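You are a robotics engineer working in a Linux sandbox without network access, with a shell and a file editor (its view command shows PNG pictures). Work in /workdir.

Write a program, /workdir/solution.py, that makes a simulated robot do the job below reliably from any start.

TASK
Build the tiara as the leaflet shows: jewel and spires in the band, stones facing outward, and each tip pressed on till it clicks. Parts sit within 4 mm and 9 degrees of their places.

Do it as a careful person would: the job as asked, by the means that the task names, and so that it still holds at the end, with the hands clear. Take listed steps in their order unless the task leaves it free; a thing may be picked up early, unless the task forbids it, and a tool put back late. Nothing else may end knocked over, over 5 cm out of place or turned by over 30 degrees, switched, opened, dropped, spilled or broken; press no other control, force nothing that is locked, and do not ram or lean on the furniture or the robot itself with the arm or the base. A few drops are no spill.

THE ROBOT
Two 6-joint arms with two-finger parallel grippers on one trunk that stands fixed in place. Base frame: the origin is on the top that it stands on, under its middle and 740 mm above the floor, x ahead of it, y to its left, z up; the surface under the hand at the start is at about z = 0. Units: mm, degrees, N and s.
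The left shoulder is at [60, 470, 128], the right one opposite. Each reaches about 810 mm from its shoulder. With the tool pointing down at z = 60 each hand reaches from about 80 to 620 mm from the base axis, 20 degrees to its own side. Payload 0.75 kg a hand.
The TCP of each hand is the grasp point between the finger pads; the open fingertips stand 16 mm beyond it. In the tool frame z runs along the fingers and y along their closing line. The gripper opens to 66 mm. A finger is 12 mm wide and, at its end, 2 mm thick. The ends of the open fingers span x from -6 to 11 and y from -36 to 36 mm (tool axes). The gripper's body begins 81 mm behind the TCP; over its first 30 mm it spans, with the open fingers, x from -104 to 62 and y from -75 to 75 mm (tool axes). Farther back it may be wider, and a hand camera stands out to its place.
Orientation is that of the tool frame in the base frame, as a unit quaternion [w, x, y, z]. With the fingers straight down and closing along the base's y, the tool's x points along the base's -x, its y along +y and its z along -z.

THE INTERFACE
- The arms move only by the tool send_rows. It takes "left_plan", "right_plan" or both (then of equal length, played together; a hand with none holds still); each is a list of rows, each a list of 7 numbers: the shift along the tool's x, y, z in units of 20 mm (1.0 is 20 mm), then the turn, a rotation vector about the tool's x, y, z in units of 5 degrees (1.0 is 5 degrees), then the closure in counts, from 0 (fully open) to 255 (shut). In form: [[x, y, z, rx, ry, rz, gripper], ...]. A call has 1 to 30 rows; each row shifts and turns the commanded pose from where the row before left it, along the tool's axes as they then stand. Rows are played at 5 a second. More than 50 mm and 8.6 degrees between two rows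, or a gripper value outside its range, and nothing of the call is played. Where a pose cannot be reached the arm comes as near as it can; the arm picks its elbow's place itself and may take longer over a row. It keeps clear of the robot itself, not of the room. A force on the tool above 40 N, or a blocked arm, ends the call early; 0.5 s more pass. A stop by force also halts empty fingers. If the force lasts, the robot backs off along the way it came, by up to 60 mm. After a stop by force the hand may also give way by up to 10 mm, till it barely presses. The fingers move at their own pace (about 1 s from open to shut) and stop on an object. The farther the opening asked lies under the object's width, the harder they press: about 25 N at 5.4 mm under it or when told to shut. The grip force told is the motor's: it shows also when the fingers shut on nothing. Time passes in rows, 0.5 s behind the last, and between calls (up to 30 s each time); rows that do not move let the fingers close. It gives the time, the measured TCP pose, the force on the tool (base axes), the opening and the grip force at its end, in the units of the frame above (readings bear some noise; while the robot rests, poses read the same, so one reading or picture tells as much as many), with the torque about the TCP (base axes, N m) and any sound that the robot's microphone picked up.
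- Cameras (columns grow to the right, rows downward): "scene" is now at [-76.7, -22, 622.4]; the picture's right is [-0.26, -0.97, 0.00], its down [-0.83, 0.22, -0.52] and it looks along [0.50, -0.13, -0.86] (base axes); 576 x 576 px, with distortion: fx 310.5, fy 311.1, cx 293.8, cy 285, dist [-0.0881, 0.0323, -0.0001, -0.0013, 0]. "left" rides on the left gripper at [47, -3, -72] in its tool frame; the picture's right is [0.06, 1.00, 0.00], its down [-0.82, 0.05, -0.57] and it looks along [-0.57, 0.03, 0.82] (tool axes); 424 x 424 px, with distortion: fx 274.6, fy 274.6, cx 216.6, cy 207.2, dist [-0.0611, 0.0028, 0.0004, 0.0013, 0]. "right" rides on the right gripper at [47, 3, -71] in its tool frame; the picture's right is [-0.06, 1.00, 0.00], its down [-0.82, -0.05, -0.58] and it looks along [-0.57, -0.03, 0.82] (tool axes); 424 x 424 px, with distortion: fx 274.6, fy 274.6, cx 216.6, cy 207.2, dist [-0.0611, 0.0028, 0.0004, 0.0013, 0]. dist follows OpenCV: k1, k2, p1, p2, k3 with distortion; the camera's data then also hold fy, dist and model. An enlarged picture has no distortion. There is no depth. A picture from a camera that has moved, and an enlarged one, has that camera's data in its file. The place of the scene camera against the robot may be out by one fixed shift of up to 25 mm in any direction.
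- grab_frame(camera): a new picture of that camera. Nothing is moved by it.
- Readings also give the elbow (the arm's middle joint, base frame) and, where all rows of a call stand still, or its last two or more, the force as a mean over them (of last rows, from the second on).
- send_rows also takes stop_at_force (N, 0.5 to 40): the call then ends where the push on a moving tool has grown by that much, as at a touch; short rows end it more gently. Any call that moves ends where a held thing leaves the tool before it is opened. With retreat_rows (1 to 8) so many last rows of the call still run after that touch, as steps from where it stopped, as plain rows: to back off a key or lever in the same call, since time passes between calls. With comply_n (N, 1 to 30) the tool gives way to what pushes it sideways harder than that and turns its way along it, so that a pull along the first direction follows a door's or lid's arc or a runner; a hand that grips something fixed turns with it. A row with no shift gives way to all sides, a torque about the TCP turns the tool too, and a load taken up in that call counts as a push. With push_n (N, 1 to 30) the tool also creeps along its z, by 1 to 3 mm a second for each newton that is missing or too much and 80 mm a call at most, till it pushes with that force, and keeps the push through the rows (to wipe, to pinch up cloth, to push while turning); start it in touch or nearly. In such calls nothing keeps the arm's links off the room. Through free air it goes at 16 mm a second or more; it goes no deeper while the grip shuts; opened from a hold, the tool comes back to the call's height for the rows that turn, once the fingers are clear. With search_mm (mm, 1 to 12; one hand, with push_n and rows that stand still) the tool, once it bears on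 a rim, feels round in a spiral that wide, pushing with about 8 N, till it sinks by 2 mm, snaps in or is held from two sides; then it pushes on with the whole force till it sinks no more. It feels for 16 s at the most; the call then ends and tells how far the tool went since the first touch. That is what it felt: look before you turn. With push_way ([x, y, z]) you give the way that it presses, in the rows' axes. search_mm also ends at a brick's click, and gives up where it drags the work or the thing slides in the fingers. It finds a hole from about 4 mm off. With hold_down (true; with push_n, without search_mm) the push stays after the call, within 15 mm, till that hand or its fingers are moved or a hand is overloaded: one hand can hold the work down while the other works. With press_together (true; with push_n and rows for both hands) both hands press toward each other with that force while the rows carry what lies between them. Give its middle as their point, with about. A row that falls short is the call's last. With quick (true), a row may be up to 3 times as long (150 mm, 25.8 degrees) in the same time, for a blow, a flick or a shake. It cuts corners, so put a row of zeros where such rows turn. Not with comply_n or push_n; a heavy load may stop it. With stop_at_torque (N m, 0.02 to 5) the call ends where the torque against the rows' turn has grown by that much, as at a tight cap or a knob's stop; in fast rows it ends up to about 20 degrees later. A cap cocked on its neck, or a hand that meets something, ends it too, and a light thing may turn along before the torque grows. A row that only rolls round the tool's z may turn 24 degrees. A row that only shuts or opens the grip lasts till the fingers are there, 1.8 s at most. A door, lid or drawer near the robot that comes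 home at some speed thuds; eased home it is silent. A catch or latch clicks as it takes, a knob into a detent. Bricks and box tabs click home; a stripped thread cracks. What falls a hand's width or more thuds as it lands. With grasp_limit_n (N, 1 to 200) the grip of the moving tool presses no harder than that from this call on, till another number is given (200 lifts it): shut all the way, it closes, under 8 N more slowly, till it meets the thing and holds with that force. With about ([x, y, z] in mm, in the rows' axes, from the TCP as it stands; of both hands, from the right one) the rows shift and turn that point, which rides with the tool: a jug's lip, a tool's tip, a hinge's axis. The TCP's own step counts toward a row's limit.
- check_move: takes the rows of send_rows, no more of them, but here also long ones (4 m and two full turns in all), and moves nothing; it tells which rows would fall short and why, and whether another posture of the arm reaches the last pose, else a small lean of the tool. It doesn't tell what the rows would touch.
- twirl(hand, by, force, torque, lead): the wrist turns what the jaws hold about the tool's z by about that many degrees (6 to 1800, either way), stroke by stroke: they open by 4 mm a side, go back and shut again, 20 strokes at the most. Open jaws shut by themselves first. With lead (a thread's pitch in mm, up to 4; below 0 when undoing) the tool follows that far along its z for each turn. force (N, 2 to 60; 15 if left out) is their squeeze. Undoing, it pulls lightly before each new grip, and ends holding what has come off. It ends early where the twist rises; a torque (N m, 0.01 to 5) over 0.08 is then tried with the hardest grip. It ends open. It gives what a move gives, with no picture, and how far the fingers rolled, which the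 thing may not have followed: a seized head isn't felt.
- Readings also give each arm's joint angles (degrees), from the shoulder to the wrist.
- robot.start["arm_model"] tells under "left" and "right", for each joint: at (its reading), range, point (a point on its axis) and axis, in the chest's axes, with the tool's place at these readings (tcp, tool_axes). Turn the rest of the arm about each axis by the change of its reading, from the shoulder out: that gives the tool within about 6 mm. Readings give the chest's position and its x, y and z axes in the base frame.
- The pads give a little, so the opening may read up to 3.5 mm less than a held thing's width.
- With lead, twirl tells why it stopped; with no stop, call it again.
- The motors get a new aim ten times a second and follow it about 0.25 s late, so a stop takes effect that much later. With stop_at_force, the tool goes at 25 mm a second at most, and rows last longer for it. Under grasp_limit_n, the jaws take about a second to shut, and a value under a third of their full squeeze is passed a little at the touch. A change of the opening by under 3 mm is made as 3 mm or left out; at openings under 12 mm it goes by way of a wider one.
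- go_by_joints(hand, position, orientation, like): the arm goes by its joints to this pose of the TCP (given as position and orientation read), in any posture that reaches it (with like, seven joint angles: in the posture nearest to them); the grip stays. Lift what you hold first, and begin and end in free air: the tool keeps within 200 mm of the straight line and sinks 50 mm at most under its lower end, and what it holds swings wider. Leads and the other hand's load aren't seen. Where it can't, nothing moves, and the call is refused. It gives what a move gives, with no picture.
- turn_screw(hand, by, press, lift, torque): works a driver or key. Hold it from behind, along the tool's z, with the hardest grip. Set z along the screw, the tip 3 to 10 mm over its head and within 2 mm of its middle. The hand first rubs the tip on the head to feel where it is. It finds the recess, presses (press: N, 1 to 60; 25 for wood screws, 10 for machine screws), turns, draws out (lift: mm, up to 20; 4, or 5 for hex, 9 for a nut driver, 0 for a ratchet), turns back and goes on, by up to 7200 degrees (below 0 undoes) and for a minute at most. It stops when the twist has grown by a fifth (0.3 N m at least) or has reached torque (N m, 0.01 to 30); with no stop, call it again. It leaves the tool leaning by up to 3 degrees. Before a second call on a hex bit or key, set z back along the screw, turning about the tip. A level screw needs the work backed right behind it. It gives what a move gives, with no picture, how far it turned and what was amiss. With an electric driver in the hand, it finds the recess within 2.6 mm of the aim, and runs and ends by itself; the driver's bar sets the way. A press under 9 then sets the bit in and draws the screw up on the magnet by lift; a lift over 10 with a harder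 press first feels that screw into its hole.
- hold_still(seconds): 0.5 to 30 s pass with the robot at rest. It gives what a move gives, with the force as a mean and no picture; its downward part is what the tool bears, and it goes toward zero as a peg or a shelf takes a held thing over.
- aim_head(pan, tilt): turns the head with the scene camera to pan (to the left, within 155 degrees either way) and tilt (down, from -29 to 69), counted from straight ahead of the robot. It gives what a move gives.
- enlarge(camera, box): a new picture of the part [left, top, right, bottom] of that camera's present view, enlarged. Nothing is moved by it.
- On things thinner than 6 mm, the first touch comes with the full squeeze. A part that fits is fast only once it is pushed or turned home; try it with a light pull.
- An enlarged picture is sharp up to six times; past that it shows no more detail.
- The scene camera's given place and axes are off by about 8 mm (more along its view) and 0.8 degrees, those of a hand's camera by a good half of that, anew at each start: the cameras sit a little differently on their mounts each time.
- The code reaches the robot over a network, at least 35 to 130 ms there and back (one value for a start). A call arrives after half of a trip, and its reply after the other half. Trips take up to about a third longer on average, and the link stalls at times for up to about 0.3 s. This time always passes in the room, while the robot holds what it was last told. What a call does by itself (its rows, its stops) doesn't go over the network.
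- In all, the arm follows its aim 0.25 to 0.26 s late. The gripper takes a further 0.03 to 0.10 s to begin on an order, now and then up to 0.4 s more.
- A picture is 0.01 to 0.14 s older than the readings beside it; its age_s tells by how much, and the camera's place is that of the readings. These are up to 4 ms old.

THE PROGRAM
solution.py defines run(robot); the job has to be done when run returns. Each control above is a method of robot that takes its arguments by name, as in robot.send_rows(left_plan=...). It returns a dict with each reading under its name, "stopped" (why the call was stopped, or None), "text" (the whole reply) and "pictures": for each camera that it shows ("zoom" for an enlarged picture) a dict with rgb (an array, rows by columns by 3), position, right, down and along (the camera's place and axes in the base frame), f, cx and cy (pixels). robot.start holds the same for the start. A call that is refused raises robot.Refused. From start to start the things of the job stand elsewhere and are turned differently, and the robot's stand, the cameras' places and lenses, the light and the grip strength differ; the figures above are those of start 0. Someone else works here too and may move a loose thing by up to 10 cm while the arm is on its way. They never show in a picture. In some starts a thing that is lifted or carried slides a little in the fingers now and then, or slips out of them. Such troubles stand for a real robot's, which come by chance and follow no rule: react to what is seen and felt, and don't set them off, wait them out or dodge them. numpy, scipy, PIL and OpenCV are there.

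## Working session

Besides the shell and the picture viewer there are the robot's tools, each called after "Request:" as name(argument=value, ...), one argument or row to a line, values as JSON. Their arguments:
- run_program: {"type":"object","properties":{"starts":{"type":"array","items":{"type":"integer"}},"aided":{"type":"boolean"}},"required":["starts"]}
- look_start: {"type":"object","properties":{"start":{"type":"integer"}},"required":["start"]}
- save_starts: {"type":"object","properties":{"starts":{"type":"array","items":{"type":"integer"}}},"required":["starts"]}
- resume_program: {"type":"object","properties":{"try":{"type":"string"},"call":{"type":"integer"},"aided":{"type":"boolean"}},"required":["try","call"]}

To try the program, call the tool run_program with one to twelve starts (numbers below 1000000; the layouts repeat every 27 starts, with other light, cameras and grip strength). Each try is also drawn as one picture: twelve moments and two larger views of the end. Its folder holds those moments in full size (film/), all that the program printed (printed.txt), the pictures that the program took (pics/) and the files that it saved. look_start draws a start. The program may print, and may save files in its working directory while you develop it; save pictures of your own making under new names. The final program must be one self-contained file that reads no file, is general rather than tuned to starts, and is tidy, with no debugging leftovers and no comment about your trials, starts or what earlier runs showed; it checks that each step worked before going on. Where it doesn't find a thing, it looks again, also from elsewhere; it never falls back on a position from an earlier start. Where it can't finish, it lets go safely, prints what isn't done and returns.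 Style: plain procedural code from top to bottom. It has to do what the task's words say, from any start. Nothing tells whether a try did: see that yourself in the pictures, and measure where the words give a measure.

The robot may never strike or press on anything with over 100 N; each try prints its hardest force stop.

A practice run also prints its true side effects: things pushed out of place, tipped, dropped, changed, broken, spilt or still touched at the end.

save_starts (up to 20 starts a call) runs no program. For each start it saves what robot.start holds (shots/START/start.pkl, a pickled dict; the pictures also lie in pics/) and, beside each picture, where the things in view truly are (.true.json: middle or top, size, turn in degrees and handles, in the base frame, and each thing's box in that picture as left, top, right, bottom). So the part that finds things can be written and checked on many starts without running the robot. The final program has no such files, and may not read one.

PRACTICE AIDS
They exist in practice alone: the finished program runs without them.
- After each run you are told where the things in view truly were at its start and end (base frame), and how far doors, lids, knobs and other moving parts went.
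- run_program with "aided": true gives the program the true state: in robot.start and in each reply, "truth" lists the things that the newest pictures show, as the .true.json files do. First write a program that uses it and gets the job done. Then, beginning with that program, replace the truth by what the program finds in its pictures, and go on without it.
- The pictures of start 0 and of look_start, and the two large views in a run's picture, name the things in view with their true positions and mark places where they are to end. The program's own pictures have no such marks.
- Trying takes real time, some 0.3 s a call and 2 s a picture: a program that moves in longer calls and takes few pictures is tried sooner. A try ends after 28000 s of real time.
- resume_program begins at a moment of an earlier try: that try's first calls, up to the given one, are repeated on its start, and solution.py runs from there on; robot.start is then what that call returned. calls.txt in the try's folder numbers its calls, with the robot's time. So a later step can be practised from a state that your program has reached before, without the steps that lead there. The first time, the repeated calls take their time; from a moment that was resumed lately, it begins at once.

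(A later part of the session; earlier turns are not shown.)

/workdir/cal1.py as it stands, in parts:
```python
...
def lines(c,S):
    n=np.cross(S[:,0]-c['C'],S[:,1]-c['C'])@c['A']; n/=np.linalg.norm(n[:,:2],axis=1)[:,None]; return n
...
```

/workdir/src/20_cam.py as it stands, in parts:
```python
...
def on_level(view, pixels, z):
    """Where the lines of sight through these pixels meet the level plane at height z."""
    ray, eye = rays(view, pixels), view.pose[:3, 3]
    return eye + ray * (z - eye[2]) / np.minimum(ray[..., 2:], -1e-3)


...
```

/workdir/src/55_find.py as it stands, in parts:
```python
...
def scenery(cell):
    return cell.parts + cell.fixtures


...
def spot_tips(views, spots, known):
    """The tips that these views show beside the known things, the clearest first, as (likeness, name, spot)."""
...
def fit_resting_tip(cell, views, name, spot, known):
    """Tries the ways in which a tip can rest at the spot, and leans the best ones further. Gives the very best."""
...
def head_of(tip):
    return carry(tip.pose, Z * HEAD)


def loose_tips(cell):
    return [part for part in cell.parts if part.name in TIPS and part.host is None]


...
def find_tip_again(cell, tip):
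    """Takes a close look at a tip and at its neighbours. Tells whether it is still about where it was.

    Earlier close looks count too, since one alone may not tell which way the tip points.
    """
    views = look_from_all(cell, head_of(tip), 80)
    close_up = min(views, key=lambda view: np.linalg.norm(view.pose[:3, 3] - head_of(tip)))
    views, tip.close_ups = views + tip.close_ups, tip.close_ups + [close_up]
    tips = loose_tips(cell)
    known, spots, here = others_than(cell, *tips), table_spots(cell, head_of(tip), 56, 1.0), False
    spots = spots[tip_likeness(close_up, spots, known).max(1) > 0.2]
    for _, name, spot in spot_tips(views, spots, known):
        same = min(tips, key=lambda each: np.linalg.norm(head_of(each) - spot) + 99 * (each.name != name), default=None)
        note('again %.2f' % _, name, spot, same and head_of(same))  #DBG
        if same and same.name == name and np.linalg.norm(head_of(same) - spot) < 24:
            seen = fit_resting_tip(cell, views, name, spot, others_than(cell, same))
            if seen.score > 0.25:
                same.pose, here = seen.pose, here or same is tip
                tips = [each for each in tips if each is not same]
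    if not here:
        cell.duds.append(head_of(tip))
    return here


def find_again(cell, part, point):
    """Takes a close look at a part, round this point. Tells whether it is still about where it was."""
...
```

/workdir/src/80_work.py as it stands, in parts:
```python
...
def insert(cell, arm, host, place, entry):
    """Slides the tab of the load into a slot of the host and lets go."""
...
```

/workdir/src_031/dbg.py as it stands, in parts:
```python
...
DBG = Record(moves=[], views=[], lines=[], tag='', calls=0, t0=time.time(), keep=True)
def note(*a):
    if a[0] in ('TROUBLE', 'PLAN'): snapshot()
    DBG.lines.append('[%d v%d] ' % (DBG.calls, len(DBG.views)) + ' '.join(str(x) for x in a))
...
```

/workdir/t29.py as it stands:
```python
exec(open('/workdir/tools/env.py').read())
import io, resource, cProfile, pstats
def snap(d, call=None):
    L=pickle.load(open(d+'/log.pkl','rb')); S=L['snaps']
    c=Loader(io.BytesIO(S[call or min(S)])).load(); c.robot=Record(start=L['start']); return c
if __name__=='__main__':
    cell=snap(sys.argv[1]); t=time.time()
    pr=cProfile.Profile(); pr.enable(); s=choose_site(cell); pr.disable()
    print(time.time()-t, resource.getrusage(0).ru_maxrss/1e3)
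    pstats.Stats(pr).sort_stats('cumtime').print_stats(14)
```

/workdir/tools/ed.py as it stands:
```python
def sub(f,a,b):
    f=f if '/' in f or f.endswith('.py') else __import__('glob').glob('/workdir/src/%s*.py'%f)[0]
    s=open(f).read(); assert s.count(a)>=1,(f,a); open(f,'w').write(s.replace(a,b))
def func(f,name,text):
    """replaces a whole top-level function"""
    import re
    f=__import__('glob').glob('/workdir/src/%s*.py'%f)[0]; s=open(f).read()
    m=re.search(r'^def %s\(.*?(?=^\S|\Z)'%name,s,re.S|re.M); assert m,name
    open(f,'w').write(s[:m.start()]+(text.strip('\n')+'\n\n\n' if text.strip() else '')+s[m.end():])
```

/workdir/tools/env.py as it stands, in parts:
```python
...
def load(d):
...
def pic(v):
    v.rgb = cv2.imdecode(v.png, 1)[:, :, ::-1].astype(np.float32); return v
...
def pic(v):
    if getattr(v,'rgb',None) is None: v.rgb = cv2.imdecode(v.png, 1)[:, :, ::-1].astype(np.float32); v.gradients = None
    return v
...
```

```bash
cd /workdir; export OMP_NUM_THREADS=1; cat > e7.py <<'EOF'
import sys; sys.path.insert(0,'tools')
from ed import *
sub('55',"    for _, name, spot in spot_tips(views, spots, known):\n        same =","""    spotted = spot_tips(views, spots, known)
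    spotted += [each for each in spot_tips([close_up], spots, known)
                if all(np.linalg.norm(each[2] - spot) > 12.5 for _, _, spot in spotted)]
    for _, name, spot in spotted:
        same =""")
EOF
python e7.py; for s in 66 98 61 110 63; do f=runs/031_start$s/notes.txt; n=$(grep -n "TROUBLE" $f | head -1 | cut -d: -f1); echo "== $s"; sed -n "$((n-9)),${n}p" $f | grep -v "home_in\| cal " | cut -c1-190; sed -n "$n,\$p" $f | grep "PLAN\|STANDING\|LYING" | head -2 | cut -c1-150; done
```

```text
== 66
[805 v344] press 2.7 16 [-0.54  0.68  3.48] F [-0.9  0.  10.1] w 12.9
[806 v344] press 2.3 20 [ 0.13 -0.28  2.6 ] F [-1.5 -4.5 12.7] w 12.9
[807 v344] TEXT heard: snap
[807 v344] press 1.4 24 [-0.83  0.55 -0.11] F [ 0.6 -0.3 12.3] w 12.9
[807 v344] lean 0.2
[808 v344] upright err [-0.72  0.01  0.04 -0.31  0.05 -0.13] F [ 0.7 -5.6  1.6] w 12.9 32.8 q [ 84.  42.  68. -41. 107. 129.]
[813 v347] fit 363 crystal tip views [344, 345, 346] n [156, 157, 0] score 0.39 moved [-0.44 -0.42  0.38 -0.4   0.14  0.27] slack 0.18
[813 v347] SITS True [-0.44 -0.42  0.38 -0.4   0.14  0.27]
[813 v347] PLAN crystal tip right ease 3.0 opening 24 lean [30, 59] [ 189.74 -147.04    7.02] [ 312.83 -173.84   53.29]
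[816 v347] TROUBLE no free way for the right arm
[878 v405] PLAN crystal tip right ease 3.1 opening 24 lean [30, 59] [ 189.76 -146.95    7.02] [ 312.74 -173.58   53.56]
[921 v417] PLAN crystal tip right ease 5.0 opening 24 lean [15, 15] [ 160.69 -337.27    6.81] [ 366.21 -390.44   14.92]
== 98
[764 v335] at grasp err [ 0.92  0.44  1.54  0.26 -0.26  0.12] F [-2.9 -1.7  4. ] w 23.7 0.1 q [ 21.  19. 108.  19.  50. 106.]
[765 v335] shut err [-2.51  1.68  1.23 -0.12  0.4   0.61] F [-5.7 -3.8  8. ] w 13.1 21.0 q [ 21.  19. 108.  18.  51. 106.]
[771 v335] put down err [-0.84  0.12  1.79  0.32  0.19  0.22] F [-1.  -1.   9.1] w 12.8 21.1 q [ -11.   18.  122.   33.   78. -147.]
[773 v335] PLAN crystal tip right ease 3.6 opening 24 lean [38, 51] [ 322.92 -413.74   14.92] [ 230.54 -137.3    71.53]
[780 v338] again 0.66 pearl tip [ 318.42 -388.94   16.  ] [ 255.95 -376.01   16.88]
[780 v338] again 0.36 crystal tip [ 315.42 -404.94   16.  ] [ 318.42 -405.94   14.92]
[780 v338] rests 354 crystal tip [(90, 122, 53, 0.44), (90, 122, 41, 0.45), (90, 122, 40, 0.45), (89, 124, 30, 0.35), (92, 34, 14, 0.34)]
[785 v338] at grasp err [ 6.06 -0.7   4.67 -0.12 -1.17  0.38] F [ 5.8 -0.6  8.5] w 25.0 2.5 q [ 43.   4. 140. -48.  57. -42.]
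[785 v338] TROUBLE the fingers did not get round the crystal tip
[847 v396] PLAN crystal tip right ease 2.8 opening 24 lean [30, 59] [ 321.28 -413.8    14.97] [ 230.79 -137.46   71.32]
[910 v417] PLAN crystal tip right ease 4.2 opening 24 lean [30, 30] [ 255.64 -269.13   16.04] [ 386.21 -410.44   14.92]
== 61
[762 v319] upright err [ 0.3  -0.52  0.81 -0.11 -0.19 -0.17] F [ 0.  -2.1  3.6] w 12.4 33.2 q [ 95.  17. 119. -58.  82. -38.]
[767 v322] fit 330 crystal tip views [319, 320, 321] n [171, 132, 35] score 0.50 moved [ 0.59 -0.58  0.64 -0.29 -1.4  -0.67] slack 0.48
[767 v322] SITS True [ 0.59 -0.58  0.64 -0.29 -1.4  -0.67]
[767 v322] PLAN crystal tip right ease 3.5 opening 24 lean [14, 15] [ 477.71 -373.52    7.09] [ 323.92 -398.15   14.92]
[774 v325] again 0.97 crystal tip [ 468.73 -371.94    8.  ] [ 468.73 -372.94    7.12]
[774 v325] rests 331 crystal tip [(90, 178, 111, 0.46), (90, 178, 90, 0.46), (90, 178, 89, 0.46), (89, 175, 71, 0.39), (12, -136, 22, 0.34)]
[780 v325] at grasp err [ 0.07  0.07 -0.34  0.18 -0.47  0.01] F [2.8 1.6 3.7] w 23.4 0.1 q [  17.   15.  115.  -10.   35. -155.]
[781 v325] shut err [-2.46 -0.76 -2.41 -0.16  0.38 -0.01] F [-2.8 -0.9  3.4] w 0.0 23.6 q [  17.   15.  115.  -10.   36. -155.]
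[781 v325] TROUBLE the fingers missed the crystal tip
[843 v383] PLAN crystal tip right ease 5.0 opening 24 lean [14, 14] [ 456.55 -309.11   -0.27] [ 344.13 -191.01   53.29]
[849 v386] PLAN crystal tip right ease 4.8 opening 24 lean [0, 0] [ 467.39 -310.93    7.81] [ 323.92 -398.15   14.92]
== 110
[414 v180] line up 1 [ 0.13  0.02 17.18] tilt 0.3
[415 v180] entered err [-0.18  0.25  6.89 -0.41  0.05 -0.03] F [ 1.4 -2.5  3.3] w 3.1 21.0 q [-71.  35.  68. -13.  66.  53.]
[416 v180] down 0 err [-0.27  0.2  -0.59 -0.14 -0.23 -0.06] F [ 1.1 -1.4  3.4] w 3.1 21.4 q [-71.  36.  69. -13.  65.  53.]
[421 v183] fit 233 medium spire views [180, 181, 182] n [315, 276, 252] score 0.57 moved [ 0.12 -0.42  0.33 -1.2  -0.37  1.04] slack 0.69
[421 v183] SITS True [ 0.12 -0.42  0.33 -1.2  -0.37  1.04]
[421 v183] PLAN short spire right ease 4.4 opening 16 lean [14, 14] [160.    87.07  10.23] [ 249.47 -170.61   12.82]
[432 v187] fit 234 short spire views [184, 185, 186] n [0, 273, 0] score 0.39 moved [-1.05  0.47  0.01  0.65 -0.43 -0.74] slack 0.02
[432 v187] fit 235 short spire views [184, 185, 186] n [0, 314, 0] score 0.32 moved [-0.62 -3.29  0.03  0.2  -1.35  0.75] slack 0.00
[432 v187] TROUBLE the short spire is not where it was
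[491 v242] PLAN short spire right ease 4.5 opening 16 lean [24, 25] [159.57  92.01   9.93] [ 249.12 -170.2    12.66]
[526 v254] PLAN short spire left ease 4.3 opening 16 lean [15, 14] [224.26  39.99  10.06] [215.43 -42.78  12.91]
== 63
[1072 v435] again 0.42 pearl tip [ 347.26 -261.78    8.  ] [ 346.26 -261.78    8.41]
[1072 v435] rests 454 pearl tip [(90, -104, 73, 0.39), (90, -105, 73, 0.39), (90, -104, 61, 0.4), (90, -104, 60, 0.39), (0, -59, 35, 0.34)]
[1072 v435] PLAN pearl tip right ease 2.8 opening 24 lean [30, 60] [ 349.25 -253.77    7.4 ] [231.23 -80.78  62.34]
[1077 v438] again 0.45 pearl tip [ 346.96 -262.47    8.  ] [ 346.96 -262.47    7.34]
[1077 v438] rests 455 pearl tip [(90, -104, 91, 0.39), (91, -104, 74, 0.39), (91, -104, 74, 0.39), (90, -104, 67, 0.35), (0, -83, 33, 0.32)]
[1081 v438] at grasp err [ 0.49  0.49 -0.72  0.11  0.25 -0.23] F [ 0.1 -0.6  2.5] w 23.9 0.1 q [ 20.   6. 135.  56.  31.  79.]
[1082 v438] shut err [ 0.95  0.11 -1.03 -0.15 -0.03 -0.07] F [ 1.9 -1.9  2.1] w 12.5 33.5 q [ 20.   6. 135.  56.  30.  79.]
[1090 v441] fit 456 short spire views [438, 439, 440] n [296, 234, 0] score 0.29 moved [2.25 3.42 0.86 1.63 1.51 3.62] slack 0.46
[1090 v441] TROUBLE the short spire is not where it was
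[1160 v499] PLAN pearl tip right ease 4.3 opening 22 lean [0, 14] [ 352.   -263.1     6.82] [235.5   17.79  15.04]
[1167 v502] PLAN pearl tip right ease 4.8 opening 24 lean [0, 0] [ 345.77 -253.84    7.18] [ 276.21 -350.44   15.  ]
```

```bash
cd /workdir; export OMP_NUM_THREADS=1; cat > e8.py <<'EOF'
import sys; sys.path.insert(0,'tools')
from ed import *
sub('55',"""                tips = [each for each in tips if each is not same]
""","""                tips = [each for each in tips if each is not same]
        elif all(np.linalg.norm(head_of(each) - spot) > 12.5 for each in loose_tips(cell)):
            newcomer = fit_resting_tip(cell, views, name, spot, scenery(cell))
            if newcomer.score > 0.42:
                note('NEWCOMER', name, spot)  #DBG
                cell.parts.append(newcomer)
""")
EOF
python e8.py; grep "PLAN pearl" runs/031_start98/notes.txt | cut -c1-140; cat > t46.py <<'EOF'
exec(open('/workdir/t29.py').read().split("if __name__")[0])
for d,call,ids in (('031_start98',773,[335,336,337]),('031_start94',989,[427,428,429]),('031_start94',1262,[616,617,618]),('031_start94',1619,[829,830,831])):
    c,V,M=load('runs/'+d); s=snap('runs/'+d,call); views=[pic(V[i]) for i in ids]
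    for p in s.parts: p.close_ups=[]
    p0=on_level(views[1],np.array([212.,212.]),12)
    tip=min(loose_tips(s),key=lambda t:np.linalg.norm(head_of(t)-p0))
    look_from_all=lambda *a: views
    DBG.lines.clear(); print(d,find_tip_again(s,tip),[l[7:60] for l in DBG.lines if 'rests' not in l])
EOF
python t46.py
```

```text
[1064 v462] PLAN pearl tip right ease 5.0 opening 24 lean [15, 15] [ 314.57 -388.17    8.52] [ 258.31 -210.42   81.31]
[1105 v474] PLAN pearl tip right ease 5.0 opening 24 lean [25, 24] [ 193.99 -190.4    -0.28] [ 230.16 -164.3    81.2 ]
[1146 v486] PLAN pearl tip right ease 5.0 opening 24 lean [15, 14] [ 255.9  -375.73    7.85] [ 310.24 -223.57   62.32]
[1187 v498] PLAN pearl tip right ease 3.0 opening 24 lean [17, 0] [ 203.37 -476.68   -0.44] [ 241.65 -112.24   62.36]
[1195 v501] PLAN pearl tip right ease 5.0 opening 24 lean [25, 25] [ 203.82 -478.75    0.51] [ 241.65 -112.24   62.36]
031_start98 True ['again 0.65 pearl tip [ 318.42 -388.94   16.  ] [ 255.', 'NEWCOMER pearl tip [ 318.42 -388.94   16.  ]', 'again 0.36 crystal tip [ 315.42 -404.94   16.  ] [ 31']
031_start94 True ['again 0.54 pearl tip [ 179.15 -208.48    8.  ] [ 178.']
031_start94 True ['again 0.53 pearl tip [ 179.08 -208.42    8.  ] [ 178.']
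031_start94 False []
```

```bash
cd /workdir; ls; cat build.sh final.sh resume.sh; wc -l src/*; ./final.sh /tmp/final.py; python tools/lint.py /tmp/final.py
```

```text
__pycache__
build.sh
cal1.py
cal2.py
cal3.py
cal_0.pkl
cal_10.pkl
cal_17.pkl
dyn.py
e.py
e1.py
e10.py
e2.py
e3.py
e4.py
e4b.py
e5.py
e6.py
e7.py
e8.py
e9.py
exp_base.py
final.sh
kin.py
o1.txt
o2.txt
pics
resume.sh
runs
shots
solution.py
src
src_019
src_020
src_025
src_026
src_031
start0
t1.py
t10.py
t11.py
t12.py
t13.py
t14.py
t15.py
t16.py
t17.py
t18.py
t19.py
t2.py
t20.py
t21.py
t22.py
t23.py
t24.py
t25.py
t26.py
t27.py
t28.py
t29.py
t3.py
t30.py
t31.py
t32.py
t33.py
t34.py
t35.py
t36.py
t37.py
t38.py
t39.py
t4.py
t40.py
t41.py
t42.py
t43.py
t44.py
t45.py
t46.py
t5.py
t6.py
t7.py
t8.py
t9.py
tools
v
x1.py
#!/bin/bash
# usage: build.sh [experiment files]  -> solution.py with debugging
cd /workdir; cat src/[0-9]*.py src/dbg.py "$@" > solution.py; python -m py_compile solution.py
#!/bin/bash
# builds the tidy program: final.sh [out]
cd /workdir; python - "${1:-solution.py}" <<'P'
import glob,re,sys
s='\n\n\n'.join(''.join(l for l in open(f) if '#DBG' not in l).strip('\n') for f in sorted(glob.glob('src/[0-9]*.py')))+'\n'
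s=re.sub(r'\n{4,}','\n\n\n',s)
open(sys.argv[1],'w').write(s); compile(s,'solution.py','exec')
P
#!/bin/bash
# usage: resume.sh RUN CALL -> solution.py that goes on from there
cd /workdir; echo "RESUME = ('$1', $2)" > /tmp/resume.py; ./build.sh /tmp/resume.py
   102 src/00_head.py
    60 src/05_shapes.py
    71 src/06_parts.py
   193 src/10_arm.py
    91 src/20_cam.py
   162 src/30_cal.py
   128 src/40_fit.py
   135 src/50_room.py
   392 src/55_find.py
   147 src/60_move.py
   252 src/65_plan.py
    81 src/70_setup.py
   298 src/80_work.py
   191 src/90_main.py
    79 src/dbg.py
  2382 total
2258 lines
attrs never read set()
undefined set()
```

```bash
cd /workdir; cat src/00_head.py src/05_shapes.py src/06_parts.py src/10_arm.py
```

```text
"""Builds the tiara: jewel and spires go into the band, then the tips are pressed on.

Poses are 4x4 matrices in the base frame; lengths are in mm and angles in degrees.
"""
from types import SimpleNamespace as Record

import cv2
import numpy as np
from scipy.ndimage import gaussian_filter1d
from scipy.optimize import linear_sum_assignment
from scipy.sparse.csgraph import dijkstra
from scipy.spatial import ConvexHull, cKDTree
from scipy.spatial.transform import Rotation

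X, Y, Z = np.eye(3)
RAD = np.pi / 180


class Trouble(Exception):
    """A step that can't be completed."""


class OutOfReach(Trouble):
    """A step that can't be begun as things lie."""


# ---------------------------------------------------------------- geometry

def unit(v):
    v = np.asarray(v, float)
    return v / np.maximum(np.linalg.norm(v, axis=-1, keepdims=True), 1e-12)


def heading(azimuth):
    return np.array([np.cos(azimuth * RAD), np.sin(azimuth * RAD), 0.0])


def azimuth_of(v):
    return np.arctan2(v[1], v[0]) / RAD


def wrap(angle):
    return (angle + 180) % 360 - 180


def pose(position=(0, 0, 0), turn=(0, 0, 0)):
    """The pose with this position and this rotation vector."""
    t = np.eye(4)
    t[:3, :3] = cv2.Rodrigues(np.asarray(turn, float) * RAD)[0]
    t[:3, 3] = position
    return t


def frame(position, x, z):
    """The pose with its z axis along z and its x axis as near to x as may be."""
    z = unit(z)
    y = unit(np.cross(z, x))
    t = np.eye(4)
    t[:3] = np.column_stack([np.cross(y, z), y, z, position])
    return t


def inverse(t):
    return np.linalg.inv(t)


def carry(t, points):
    return np.asarray(points, float) @ t[:3, :3].T + t[:3, 3]


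def turn_of(t):
    return Rotation.from_matrix(t[:3, :3]).as_rotvec() / RAD


def shifted(t, shift):
    return pose(shift) @ t


def raised(t, height):
    return shifted(t, Z * height)


def gap_between(a, b):
    """Shift and turn, in base axes, that take pose a to pose b."""
    return np.r_[b[:3, 3] - a[:3, 3], turn_of(b @ inverse(a))]


def is_near(a, b, shift, turn):
    """Whether two poses differ by less than this shift and this turn."""
    return (np.linalg.norm(gap_between(a, b).reshape(2, 3), axis=1) < (shift, turn)).all()


def nudged(t, step):
    """Pose t after a shift and a turn about its own origin, both in base axes."""
    return pose(t[:3, 3] + step[:3], step[3:]) @ shifted(t, -t[:3, 3])


def tool_pose(position, azimuth, lean=0.0):
    """The tool pointing down, its camera toward azimuth and its body leaning to that side."""
    return pose(position, Z * azimuth) @ pose(turn=Y * lean) @ pose(turn=X * 180)


# ---------------------------------------------------------------- shapes
# A shape is a set of convex solids. It keeps their planes, points along their edges (to find it in
# pictures), each with the two faces that meet there, and points all over it (to keep clear of it).

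def convex(corners):
    hull = ConvexHull(corners)
    planes = hull.equations[np.unique(hull.equations.round(4) + 0.0, axis=0, return_index=True)[1]]
    edges = [(*hull.points[np.delete(hull.simplices[i], k)], hull.equations[i, :3], hull.equations[j, :3])
             for i, others in enumerate(hull.neighbors) for k, j in enumerate(others)
             if i < j and hull.equations[i, :3] @ hull.equations[j, :3] < 0.9999]
    middle = (hull.min_bound + hull.max_bound) / 2
    return Record(planes=planes, edges=edges, middle=middle, radius=np.linalg.norm(hull.points - middle, axis=1).max())


def distance_to(solid, points):
    """A lower bound of the distance; below zero inside the solid."""
    return (points @ solid.planes[:, :3].T + solid.planes[:, 3]).max(-1)


def shape(corner_sets, outlines=(), spacing=0.6):
    """The union of these solids, with outlines (corners, normal) drawn on its faces."""
    solids = [convex(corners) for corners in corner_sets]
    edges = [edge for solid in solids for edge in solid.edges]
    edges += [(a, b, normal, normal) for corners, normal in outlines for a, b in zip(corners, np.roll(corners, 1, 0))]
    starts, ends, first, second = np.array(edges).transpose(1, 0, 2)
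    lengths = np.linalg.norm(ends - starts, axis=1)
    counts = np.maximum(np.round(lengths / spacing), 1).astype(int)
    edge = np.repeat(np.arange(len(edges)), counts)
    share = np.concatenate([(np.arange(count) + 0.5) / count for count in counts])
    points = starts[edge] + share[:, None] * (ends - starts)[edge]
    faces = np.stack([first, second], 1)[edge]
    bend = (first * second).sum(1)[edge]
    keep = np.ones(len(points), bool)
    for solid in solids:
        for side in (0, 1):
            beyond = points + 0.1 * faces[:, side] - 0.06 * unit(faces[:, 1 - side] - bend[:, None] * faces[:, side])
            keep &= distance_to(solid, beyond) > 0
    low, high = points.min(0), points.max(0)
    cloud = points[np.unique(np.round(points / (4 * spacing)), axis=0, return_index=True)[1]]
    return Record(solids=solids, points=points[keep], tangents=unit(ends - starts)[edge][keep], faces=faces[keep],
                  crease=((bend < 0.6) | (bend > 0.9999))[keep], cloud=cloud, middle=(low + high) / 2,
                  half=(high - low) / 2)


def box(x, y, z):
    return np.array([(a, b, c) for a in x for b in y for c in z], float)


def rectangle(half_x, half_y, z):
    return np.array([(half_x, half_y, z), (-half_x, half_y, z), (-half_x, -half_y, z), (half_x, -half_y, z)], float)


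def lathed(profile, facets=20):
    return np.array([radius * heading(360 * k / facets) + z * Z for radius, z in profile for k in range(facets)])


def plate(profile, half_thickness):
    return np.vstack([rectangle(half_thickness, half_width, z) for half_width, z in profile])


# ---------------------------------------------------------------- the kit and the hand
# The jewel and the spires have their origin under the tab and their stones toward x. A tip has its
# origin under the collar. The band has its origin under the ring's centre and its front toward x.

SOCKET_TOP, SEAT, HOLDER_TOP, HOLDER_SEAT, PIN, STONE = 17.1, 4.0, 14.1, 2.2, 6.0, 26.0
SOCKETS = {k: pose(turn=Z * 22 * k) @ pose((72, 0, 0)) for k in range(-4, 5)} | {'front': pose((81.25, 0, 0))}
HEIGHTS = {'front jewel': 38.4, 'tallest spire': 87.2, 'tall spire': 74.7, 'medium spire': 64.5,
           'short spire': 55.6, 'shortest spire': 46.6, 'crystal tip': 17.0, 'pearl tip': 15.3}
SPIRES = ('tallest spire', 'tall spire', 'medium spire', 'short spire', 'shortest spire')
FLATS = ('front jewel', *SPIRES)
TIPS = ('crystal tip', 'pearl tip')
INSERTIONS = [('front jewel', 'front')] + [(SPIRES[abs(k)], k) for k in (0, 1, -1, 2, -2, 3, -3, 4, -4)]
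PRESSINGS = [('crystal tip', k) for k in (0, 2, -2, 4, -4)] + [('pearl tip', k) for k in (1, -1, 3, -3)]
NOWHERE = pose(-500 * Z)
HOLDERS = [pose((-69.8 + 68 * row, 70 - 47 * column, 0), Z * 180)
           for row, columns in enumerate((4, 4, 2)) for column in range(columns)]
PEGS = [pose((x, y, 0)) for x in (-60, 0, 60) for y in (-50, 0, 50)]


def band_shape():
    def wall(angles, radius, height):
        return [[heading(angle) * r + Z * z for angle in pair for r in (radius - 1.85, radius + 1.85)
                 for z in (0, height)] for pair in zip(angles, angles[1:])]
    solids = [carry(socket, box((-4.65, 4.65), (-7.15, 7.15), (0, SOCKET_TOP))) for socket in SOCKETS.values()]
    solids += wall(np.arange(-88, 89, 22), 74.3, 15)
    solids += wall(np.linspace(90, 146, 5), 73.8, 9) + wall(np.linspace(-90, -146, 5), 73.8, 9)
    return shape(solids, [(carry(socket, rectangle(3.37, 5.85, SOCKET_TOP)), Z) for socket in SOCKETS.values()])


def spire_shape(height):
    top = height - PIN
    outline = zip((6.85, 10.5, 7.6, 4.0), 13.8 + (top - 13.8) * np.array([0, 0.39, 0.72, 1]))
    return shape([plate(outline, 1.95), plate([(4.6, 0), (4.6, 14)], 1.95),
                  lathed([(1.55, top - 1), (1.55, height - 1), (0.95, height)], 12)])


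def jewel_shape():
    stone = carry(pose(Z * STONE, Y * 90), lathed([(9.9, 1.9), (5.5, 7)], 12))
    return shape([plate([(5.1, 13.6), (12.4, 20.9), (12.4, 31.1), (5.1, 38.4)], 2), stone,
                  plate([(4.6, 0), (4.6, 14)], 1.95)])


def tip_shape(profile):
    return shape([lathed([(5, 0), (5, 3)]), lathed(profile)], [(lathed([(2.8, 0)]), -Z)])


SHAPES = {name: spire_shape(HEIGHTS[name]) for name in SPIRES} | {
    'front jewel': jewel_shape(), 'band': band_shape(),
    'crystal tip': tip_shape([(4.6, 2.8), (6.92, 5.25), (6.92, 12.8), (5, 15.8), (0.2, 17.1)]),
    'pearl tip': tip_shape([(4.6, 2.8), (7, 5), (7, 11), (5.4, 14), (2.2, 15.3)]),
    'holder': shape([box((-5.5, 5.5), (-8.1, 8.1), (0, HOLDER_TOP))], [(rectangle(2.4, 5.2, HOLDER_TOP), Z)]),
    'peg': shape([lathed([(5.5, 0), (5.5, 4)]), lathed([(1.4, 3), (1.4, 9)], 8)])}

FINGER_END = np.array([3.55, 0, 15.5])
FINGER_SECTIONS = [[(-1.5, 0, 15.5), (8.6, 0, 15.5), (-1.5, 1.65, 15.5), (8.6, 1.65, 15.5)],
                   [(-15.3, 4.1, -22), (15.8, 4.1, -22), (-18, 15.8, -22), (17, 15.8, -22)],
                   box((-28, 26), (6.5, 29), [-45]), box((-30, 32), (6.5, 31), [-78])]
FINGER_TIP = shape([np.vstack(FINGER_SECTIONS[:2])])
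FINGER_ROOT = shape([np.vstack(FINGER_SECTIONS[1:])], spacing=2)
SIDE_CAMERA = [(x, y, z) for x, z in ((-100, -92), (-114, -118), (-55, -148), (-44, -118)) for y in (-27, 27)]
HAND = shape([box((-33, 29), (-81, 81), (-105, -74)), box((25, 67), (-16, 16), (-102, -69)), SIDE_CAMERA,
              box((-44, 44), (-44, 44), (-225, -100))], spacing=4)
FOREARM = shape([box((-33, 33), (-45, 45), (-33, 290))], spacing=6)
UPPER_ARM = shape([carry(pose(turn=Y * 11.2), lathed([(45, 150), (62, 290), (62, 320), (30, 360)], 12))], spacing=6)


def thing(name, at, form=None):
    return Record(name=name, pose=at, shape=form or SHAPES[name], host=None, socket=None,
                  missing=False, laid_out=False, close_ups=[])


# ---------------------------------------------------------------- arms

JOINT_AXES = (Z, Y, Y, Z, Y, Z)
JOINT_READINGS = [0, 1, 3, 4, 5, 6]
COMPLIANCE = np.array([0, 0.105, 0.105, 0.6, 0.37, 0])      # degrees for each N m
FRICTION = np.array([0.27, 0.21, 0.15, 0.11, 0.10, 0.29])   # degrees, without load
LOAD_FRICTION = np.array([0, 0.05, 0.05, 0.12, 0.08, 0])    # degrees for each N m
FULL_OPENING = 66.5
ROW_LIMITS = (46, 8)


def picture_pose(picture):
    return frame(picture['position'], picture['right'], picture['along'])


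def make_arm(robot, name):
    """An arm's links, from its model. Joint angles of the left arm are mirrored into those of a right one."""
    start = robot.start
    model = start['arm_model'][name]
    sign = 1 if name == 'right' else -1
    mirror = np.array([sign, 1, 1, sign, 1, sign])
    q = np.array(model['at'])[JOINT_READINGS] * mirror
    point = np.array(model['point'])
    upper = pose(turn=-Y * q[1])[:3, :3] @ pose(turn=-Z * q[0])[:3, :3] @ (point[3] - point[1])
    links = [point[1] + np.round(start['chest position']), 0 * Z, upper * [1, 0, 1],
             Z * np.linalg.norm(point[5] - point[3]), 0 * Z, 0 * Z, Z * np.linalg.norm(model['tcp'] - point[5])]
    arm = Record(name=name, mirror=mirror, links=[pose(link) for link in links], q=q, grip=0, opening=FULL_OPENING,
                 bias=np.full(6, 0.06), bias_variance=np.full(6, 0.02), load=None)
    arm.bent_links = list(arm.links)
    take_readings(arm, start)
    arm.aim = arm.q.copy()
    arm.given_mount = inverse(chain(arm.links, arm.q)[-1]) @ picture_pose(start['pictures'][name])
    arm.mount = arm.given_mount
    return arm


def chain(links, q):
    """The frames of the six joints, each before its own turn, and that of the tool."""
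    frames = [links[0]]
    for axis, angle, link in zip(JOINT_AXES, q, links[1:]):
        frames.append(frames[-1] @ pose(turn=axis * angle) @ link)
    return frames


def jacobian(frames, point):
    """How a point that rides on the tool shifts and turns with each degree of each joint."""
    axes = np.array([f[:3, :3] @ axis for f, axis in zip(frames, JOINT_AXES)])
    origins = np.array([f[:3, 3] for f in frames[:6]])
    return np.vstack([np.cross(axes, point - origins).T * RAD, axes.T])


def nominal_joints(arm, target):
    """Joint angles for a pose as the motors read it, with the elbow up, or None if it is out of reach."""
    upper, fore = arm.links[2][:3, 3], arm.links[3][2, 3]
    wrist = target[:3, 3] - target[:3, 2] * arm.links[6][2, 3] - arm.links[0][:3, 3]
    length, span = np.linalg.norm(upper), np.linalg.norm(wrist)
    if not 40 < span < length + fore - 1:
        return None
    rise = np.arctan2(np.hypot(wrist[0], wrist[1]), wrist[2])
    shoulder = rise - np.arccos((length ** 2 + span ** 2 - fore ** 2) / (2 * length * span))
    bend = np.pi - np.arccos((length ** 2 + fore ** 2 - span ** 2) / (2 * length * fore))
    offset = np.arctan2(upper[0], upper[2])
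    q = np.array([np.arctan2(wrist[1], wrist[0]), shoulder - offset, bend + offset]) / RAD
    r = (pose(turn=Z * q[0]) @ pose(turn=Y * (q[1] + q[2])))[:3, :3].T @ target[:3, :3]
    return np.r_[q, np.array([np.arctan2(r[1, 2], r[0, 2]), np.arccos(np.clip(r[2, 2], -1, 1)),
                              np.arctan2(r[2, 1], -r[2, 0])]) / RAD]


def joints_for(arm, target, near=None):
    """Joint readings at which the tool truly has this pose, or None."""
    q = nominal_joints(arm, target) if near is None else near
    if q is None:
        return None
    for _ in range(12):
        frames = chain(arm.bent_links, q)
        miss = gap_between(frames[-1], target)
        if np.abs(miss).max() < 0.02:
            return q
        step = np.linalg.lstsq(jacobian(frames, frames[-1][:3, 3]), miss, rcond=1e-4)[0]
        q = q + step / max(1, np.abs(step).max() / 15)
    return None


def tool_of(arm, q=None):
    return chain(arm.bent_links, arm.q if q is None else q)[-1]


def take_readings(arm, reply):
    """Merges the rounded readings of joints, elbow and tool into finer joint angles."""
    name = arm.name
    arm.readings = list(reply[name + '_joint angles'])
    q = np.array(arm.readings)[JOINT_READINGS] * arm.mirror
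    frames = chain(arm.links, q)
    tool, elbow = frames[-1][:3, 3], frames[2][:3, 3]
    rows = np.vstack([np.eye(6) / 0.035, jacobian(frames, tool)[:3] / 0.08,
                      jacobian(frames, elbow)[:3] * [1, 1, 0, 0, 0, 0] / 0.1])
    misses = np.r_[np.zeros(6), (reply[name + '_position'] - tool) / 0.08, (reply[name + '_elbow'] - elbow) / 0.1]
    arm.q = q + np.linalg.lstsq(rows, misses, rcond=None)[0]
    arm.opening = reply[name + '_width']
    arm.force = np.array(reply[name + '_force'])  #DBG


def take_reply(cell, reply):
    cell.reply = reply  #DBG
    cell.sounds += str(reply.get('heard', ''))
    for arm in cell.arms:
        take_readings(arm, reply)


def play(cell, arm, aims, opening=None, **options):
    """Sends the motors through these joint aims, one row each. Tells why the arm stopped early, if it did."""
    if opening is not None:
        arm.grip = int(np.clip(round(255 * (1 - opening / FULL_OPENING)), 0, 255))
    rows, last = [], chain(arm.links, arm.aim)[-1]
    for aim in aims:
        target = chain(arm.links, aim)[-1]
        step = inverse(last) @ target
        rows.append([*map(float, step[:3, 3] / 20), *map(float, turn_of(step) / 5), arm.grip])
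        last = target
    for first in range(0, len(rows), 30):
        reply = cell.robot.send_rows(**{arm.name + '_plan': rows[first:first + 30]}, **options)
        arm.aim = aims[min(first + 30, len(rows)) - 1].copy()
        take_reply(cell, reply)
        log_move(cell, arm, reply)  #DBG
        if reply['stopped']:
            arm.aim = aim_for(arm, arm.q, 0, 0)
            return reply['stopped']
    return None


def align_aim(cell, arm):
    """Gives the motors the pose that they are believed to aim at, since rows only add to their aim."""
    target = chain(arm.links, arm.aim)[-1]
    orientation = np.roll(Rotation.from_matrix(target[:3, :3]).as_quat(), 1)
    try:
        reply = cell.robot.go_by_joints(hand=arm.name, position=target[:3, 3].tolist(),
                                        orientation=orientation.tolist(), like=arm.readings)
    except cell.robot.Refused as refusal:
        note('REFUSED', refusal)  #DBG
        return
    take_reply(cell, reply)
    log_move(cell, arm, reply)  #DBG


def in_steps(arm, start, end, stride):
    """Joint aims from start to end, so close that the tool goes about stride mm at most in a row."""
    frames = chain(arm.links, (start + end) / 2)
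    change = jacobian(frames, frames[-1][:3, 3]) @ (end - start)
    turn = np.abs(end - start)
    count = int(max(np.linalg.norm(change[:3]) / stride, turn[:3].max() / stride * 8,
                    (np.linalg.norm(change[3:]) + turn.max()) / 2 / min(6, stride / 2))) + 1
    while True:
        aims = np.linspace(start, end, count + 1)
        tools = [chain(arm.links, aim)[-1] for aim in aims]
        if all(is_near(before, after, *ROW_LIMITS) for before, after in zip(tools, tools[1:])):
            return list(aims[1:])
        count += 1


def aim_for(arm, q, way, push):
    """The aim at which the soft joints come to rest at q, going this way and pushing down with this force."""
    frames = chain(arm.links, q)
    elbow, wrist, hand, finger = (-jacobian(frames, point)[2] / RAD / 1000 for point in (
        frames[2][:3, 3], frames[4][:3, 3], *carry(frames[6], [-115 * Z, 12 * Z])))
    torque = 11.3 * elbow * [1, 1, 1, 0, 0, 0] + 4.5 * wrist + 12 * hand - push * finger
    way = np.clip(way + push * finger * 4, -1, 1) if push else way
    return q - arm.bias - COMPLIANCE * torque + (FRICTION + LOAD_FRICTION * np.abs(torque)) * way


def follow(cell, arm, path, strides=30, opening=None, free=True, push=0.0):
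    """Moves through these joint readings. In free air it learns from where the joints come to rest."""
    aims, last, here = [], arm.aim, arm.q
    if min(wall_room(cell, arm, q) for q in path) < min(wall_room(cell, arm, here) - 1, 2):
        raise Trouble('the %s arm has no room for its move' % arm.name)
    for q, stride in zip(path, np.broadcast_to(strides, len(path))):
        way = np.clip((q - here) / 0.06, -1, 1)
        aim = aim_for(arm, q, way, push)
        aims += in_steps(arm, last, aim, stride) + [aim] * int(stride > 15)
        last, here = aim, q
    stopped = play(cell, arm, aims + [last], opening)
    if stopped:
        align_aim(cell, arm)
        raise Trouble(stopped)
    if free and not is_near(tool_of(arm), tool_of(arm, here), 14, 3.5):
        note('SHORT', arm.q - here)  #DBG
        arm.aim = aim_for(arm, arm.q, 0, 0)
        align_aim(cell, arm)
        raise Trouble('the %s arm fell short of its goal' % arm.name)
    arm.bias_variance = np.minimum(arm.bias_variance + 0.0005 + len(aims) * 0.0002, 0.02)
    if free:
        gain = (np.abs(way) == 1) * arm.bias_variance / (arm.bias_variance + 0.02)
        arm.bias = np.clip(arm.bias + gain * (arm.q - here), -0.6, 0.7)
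        arm.bias_variance = arm.bias_variance * (1 - gain)
```

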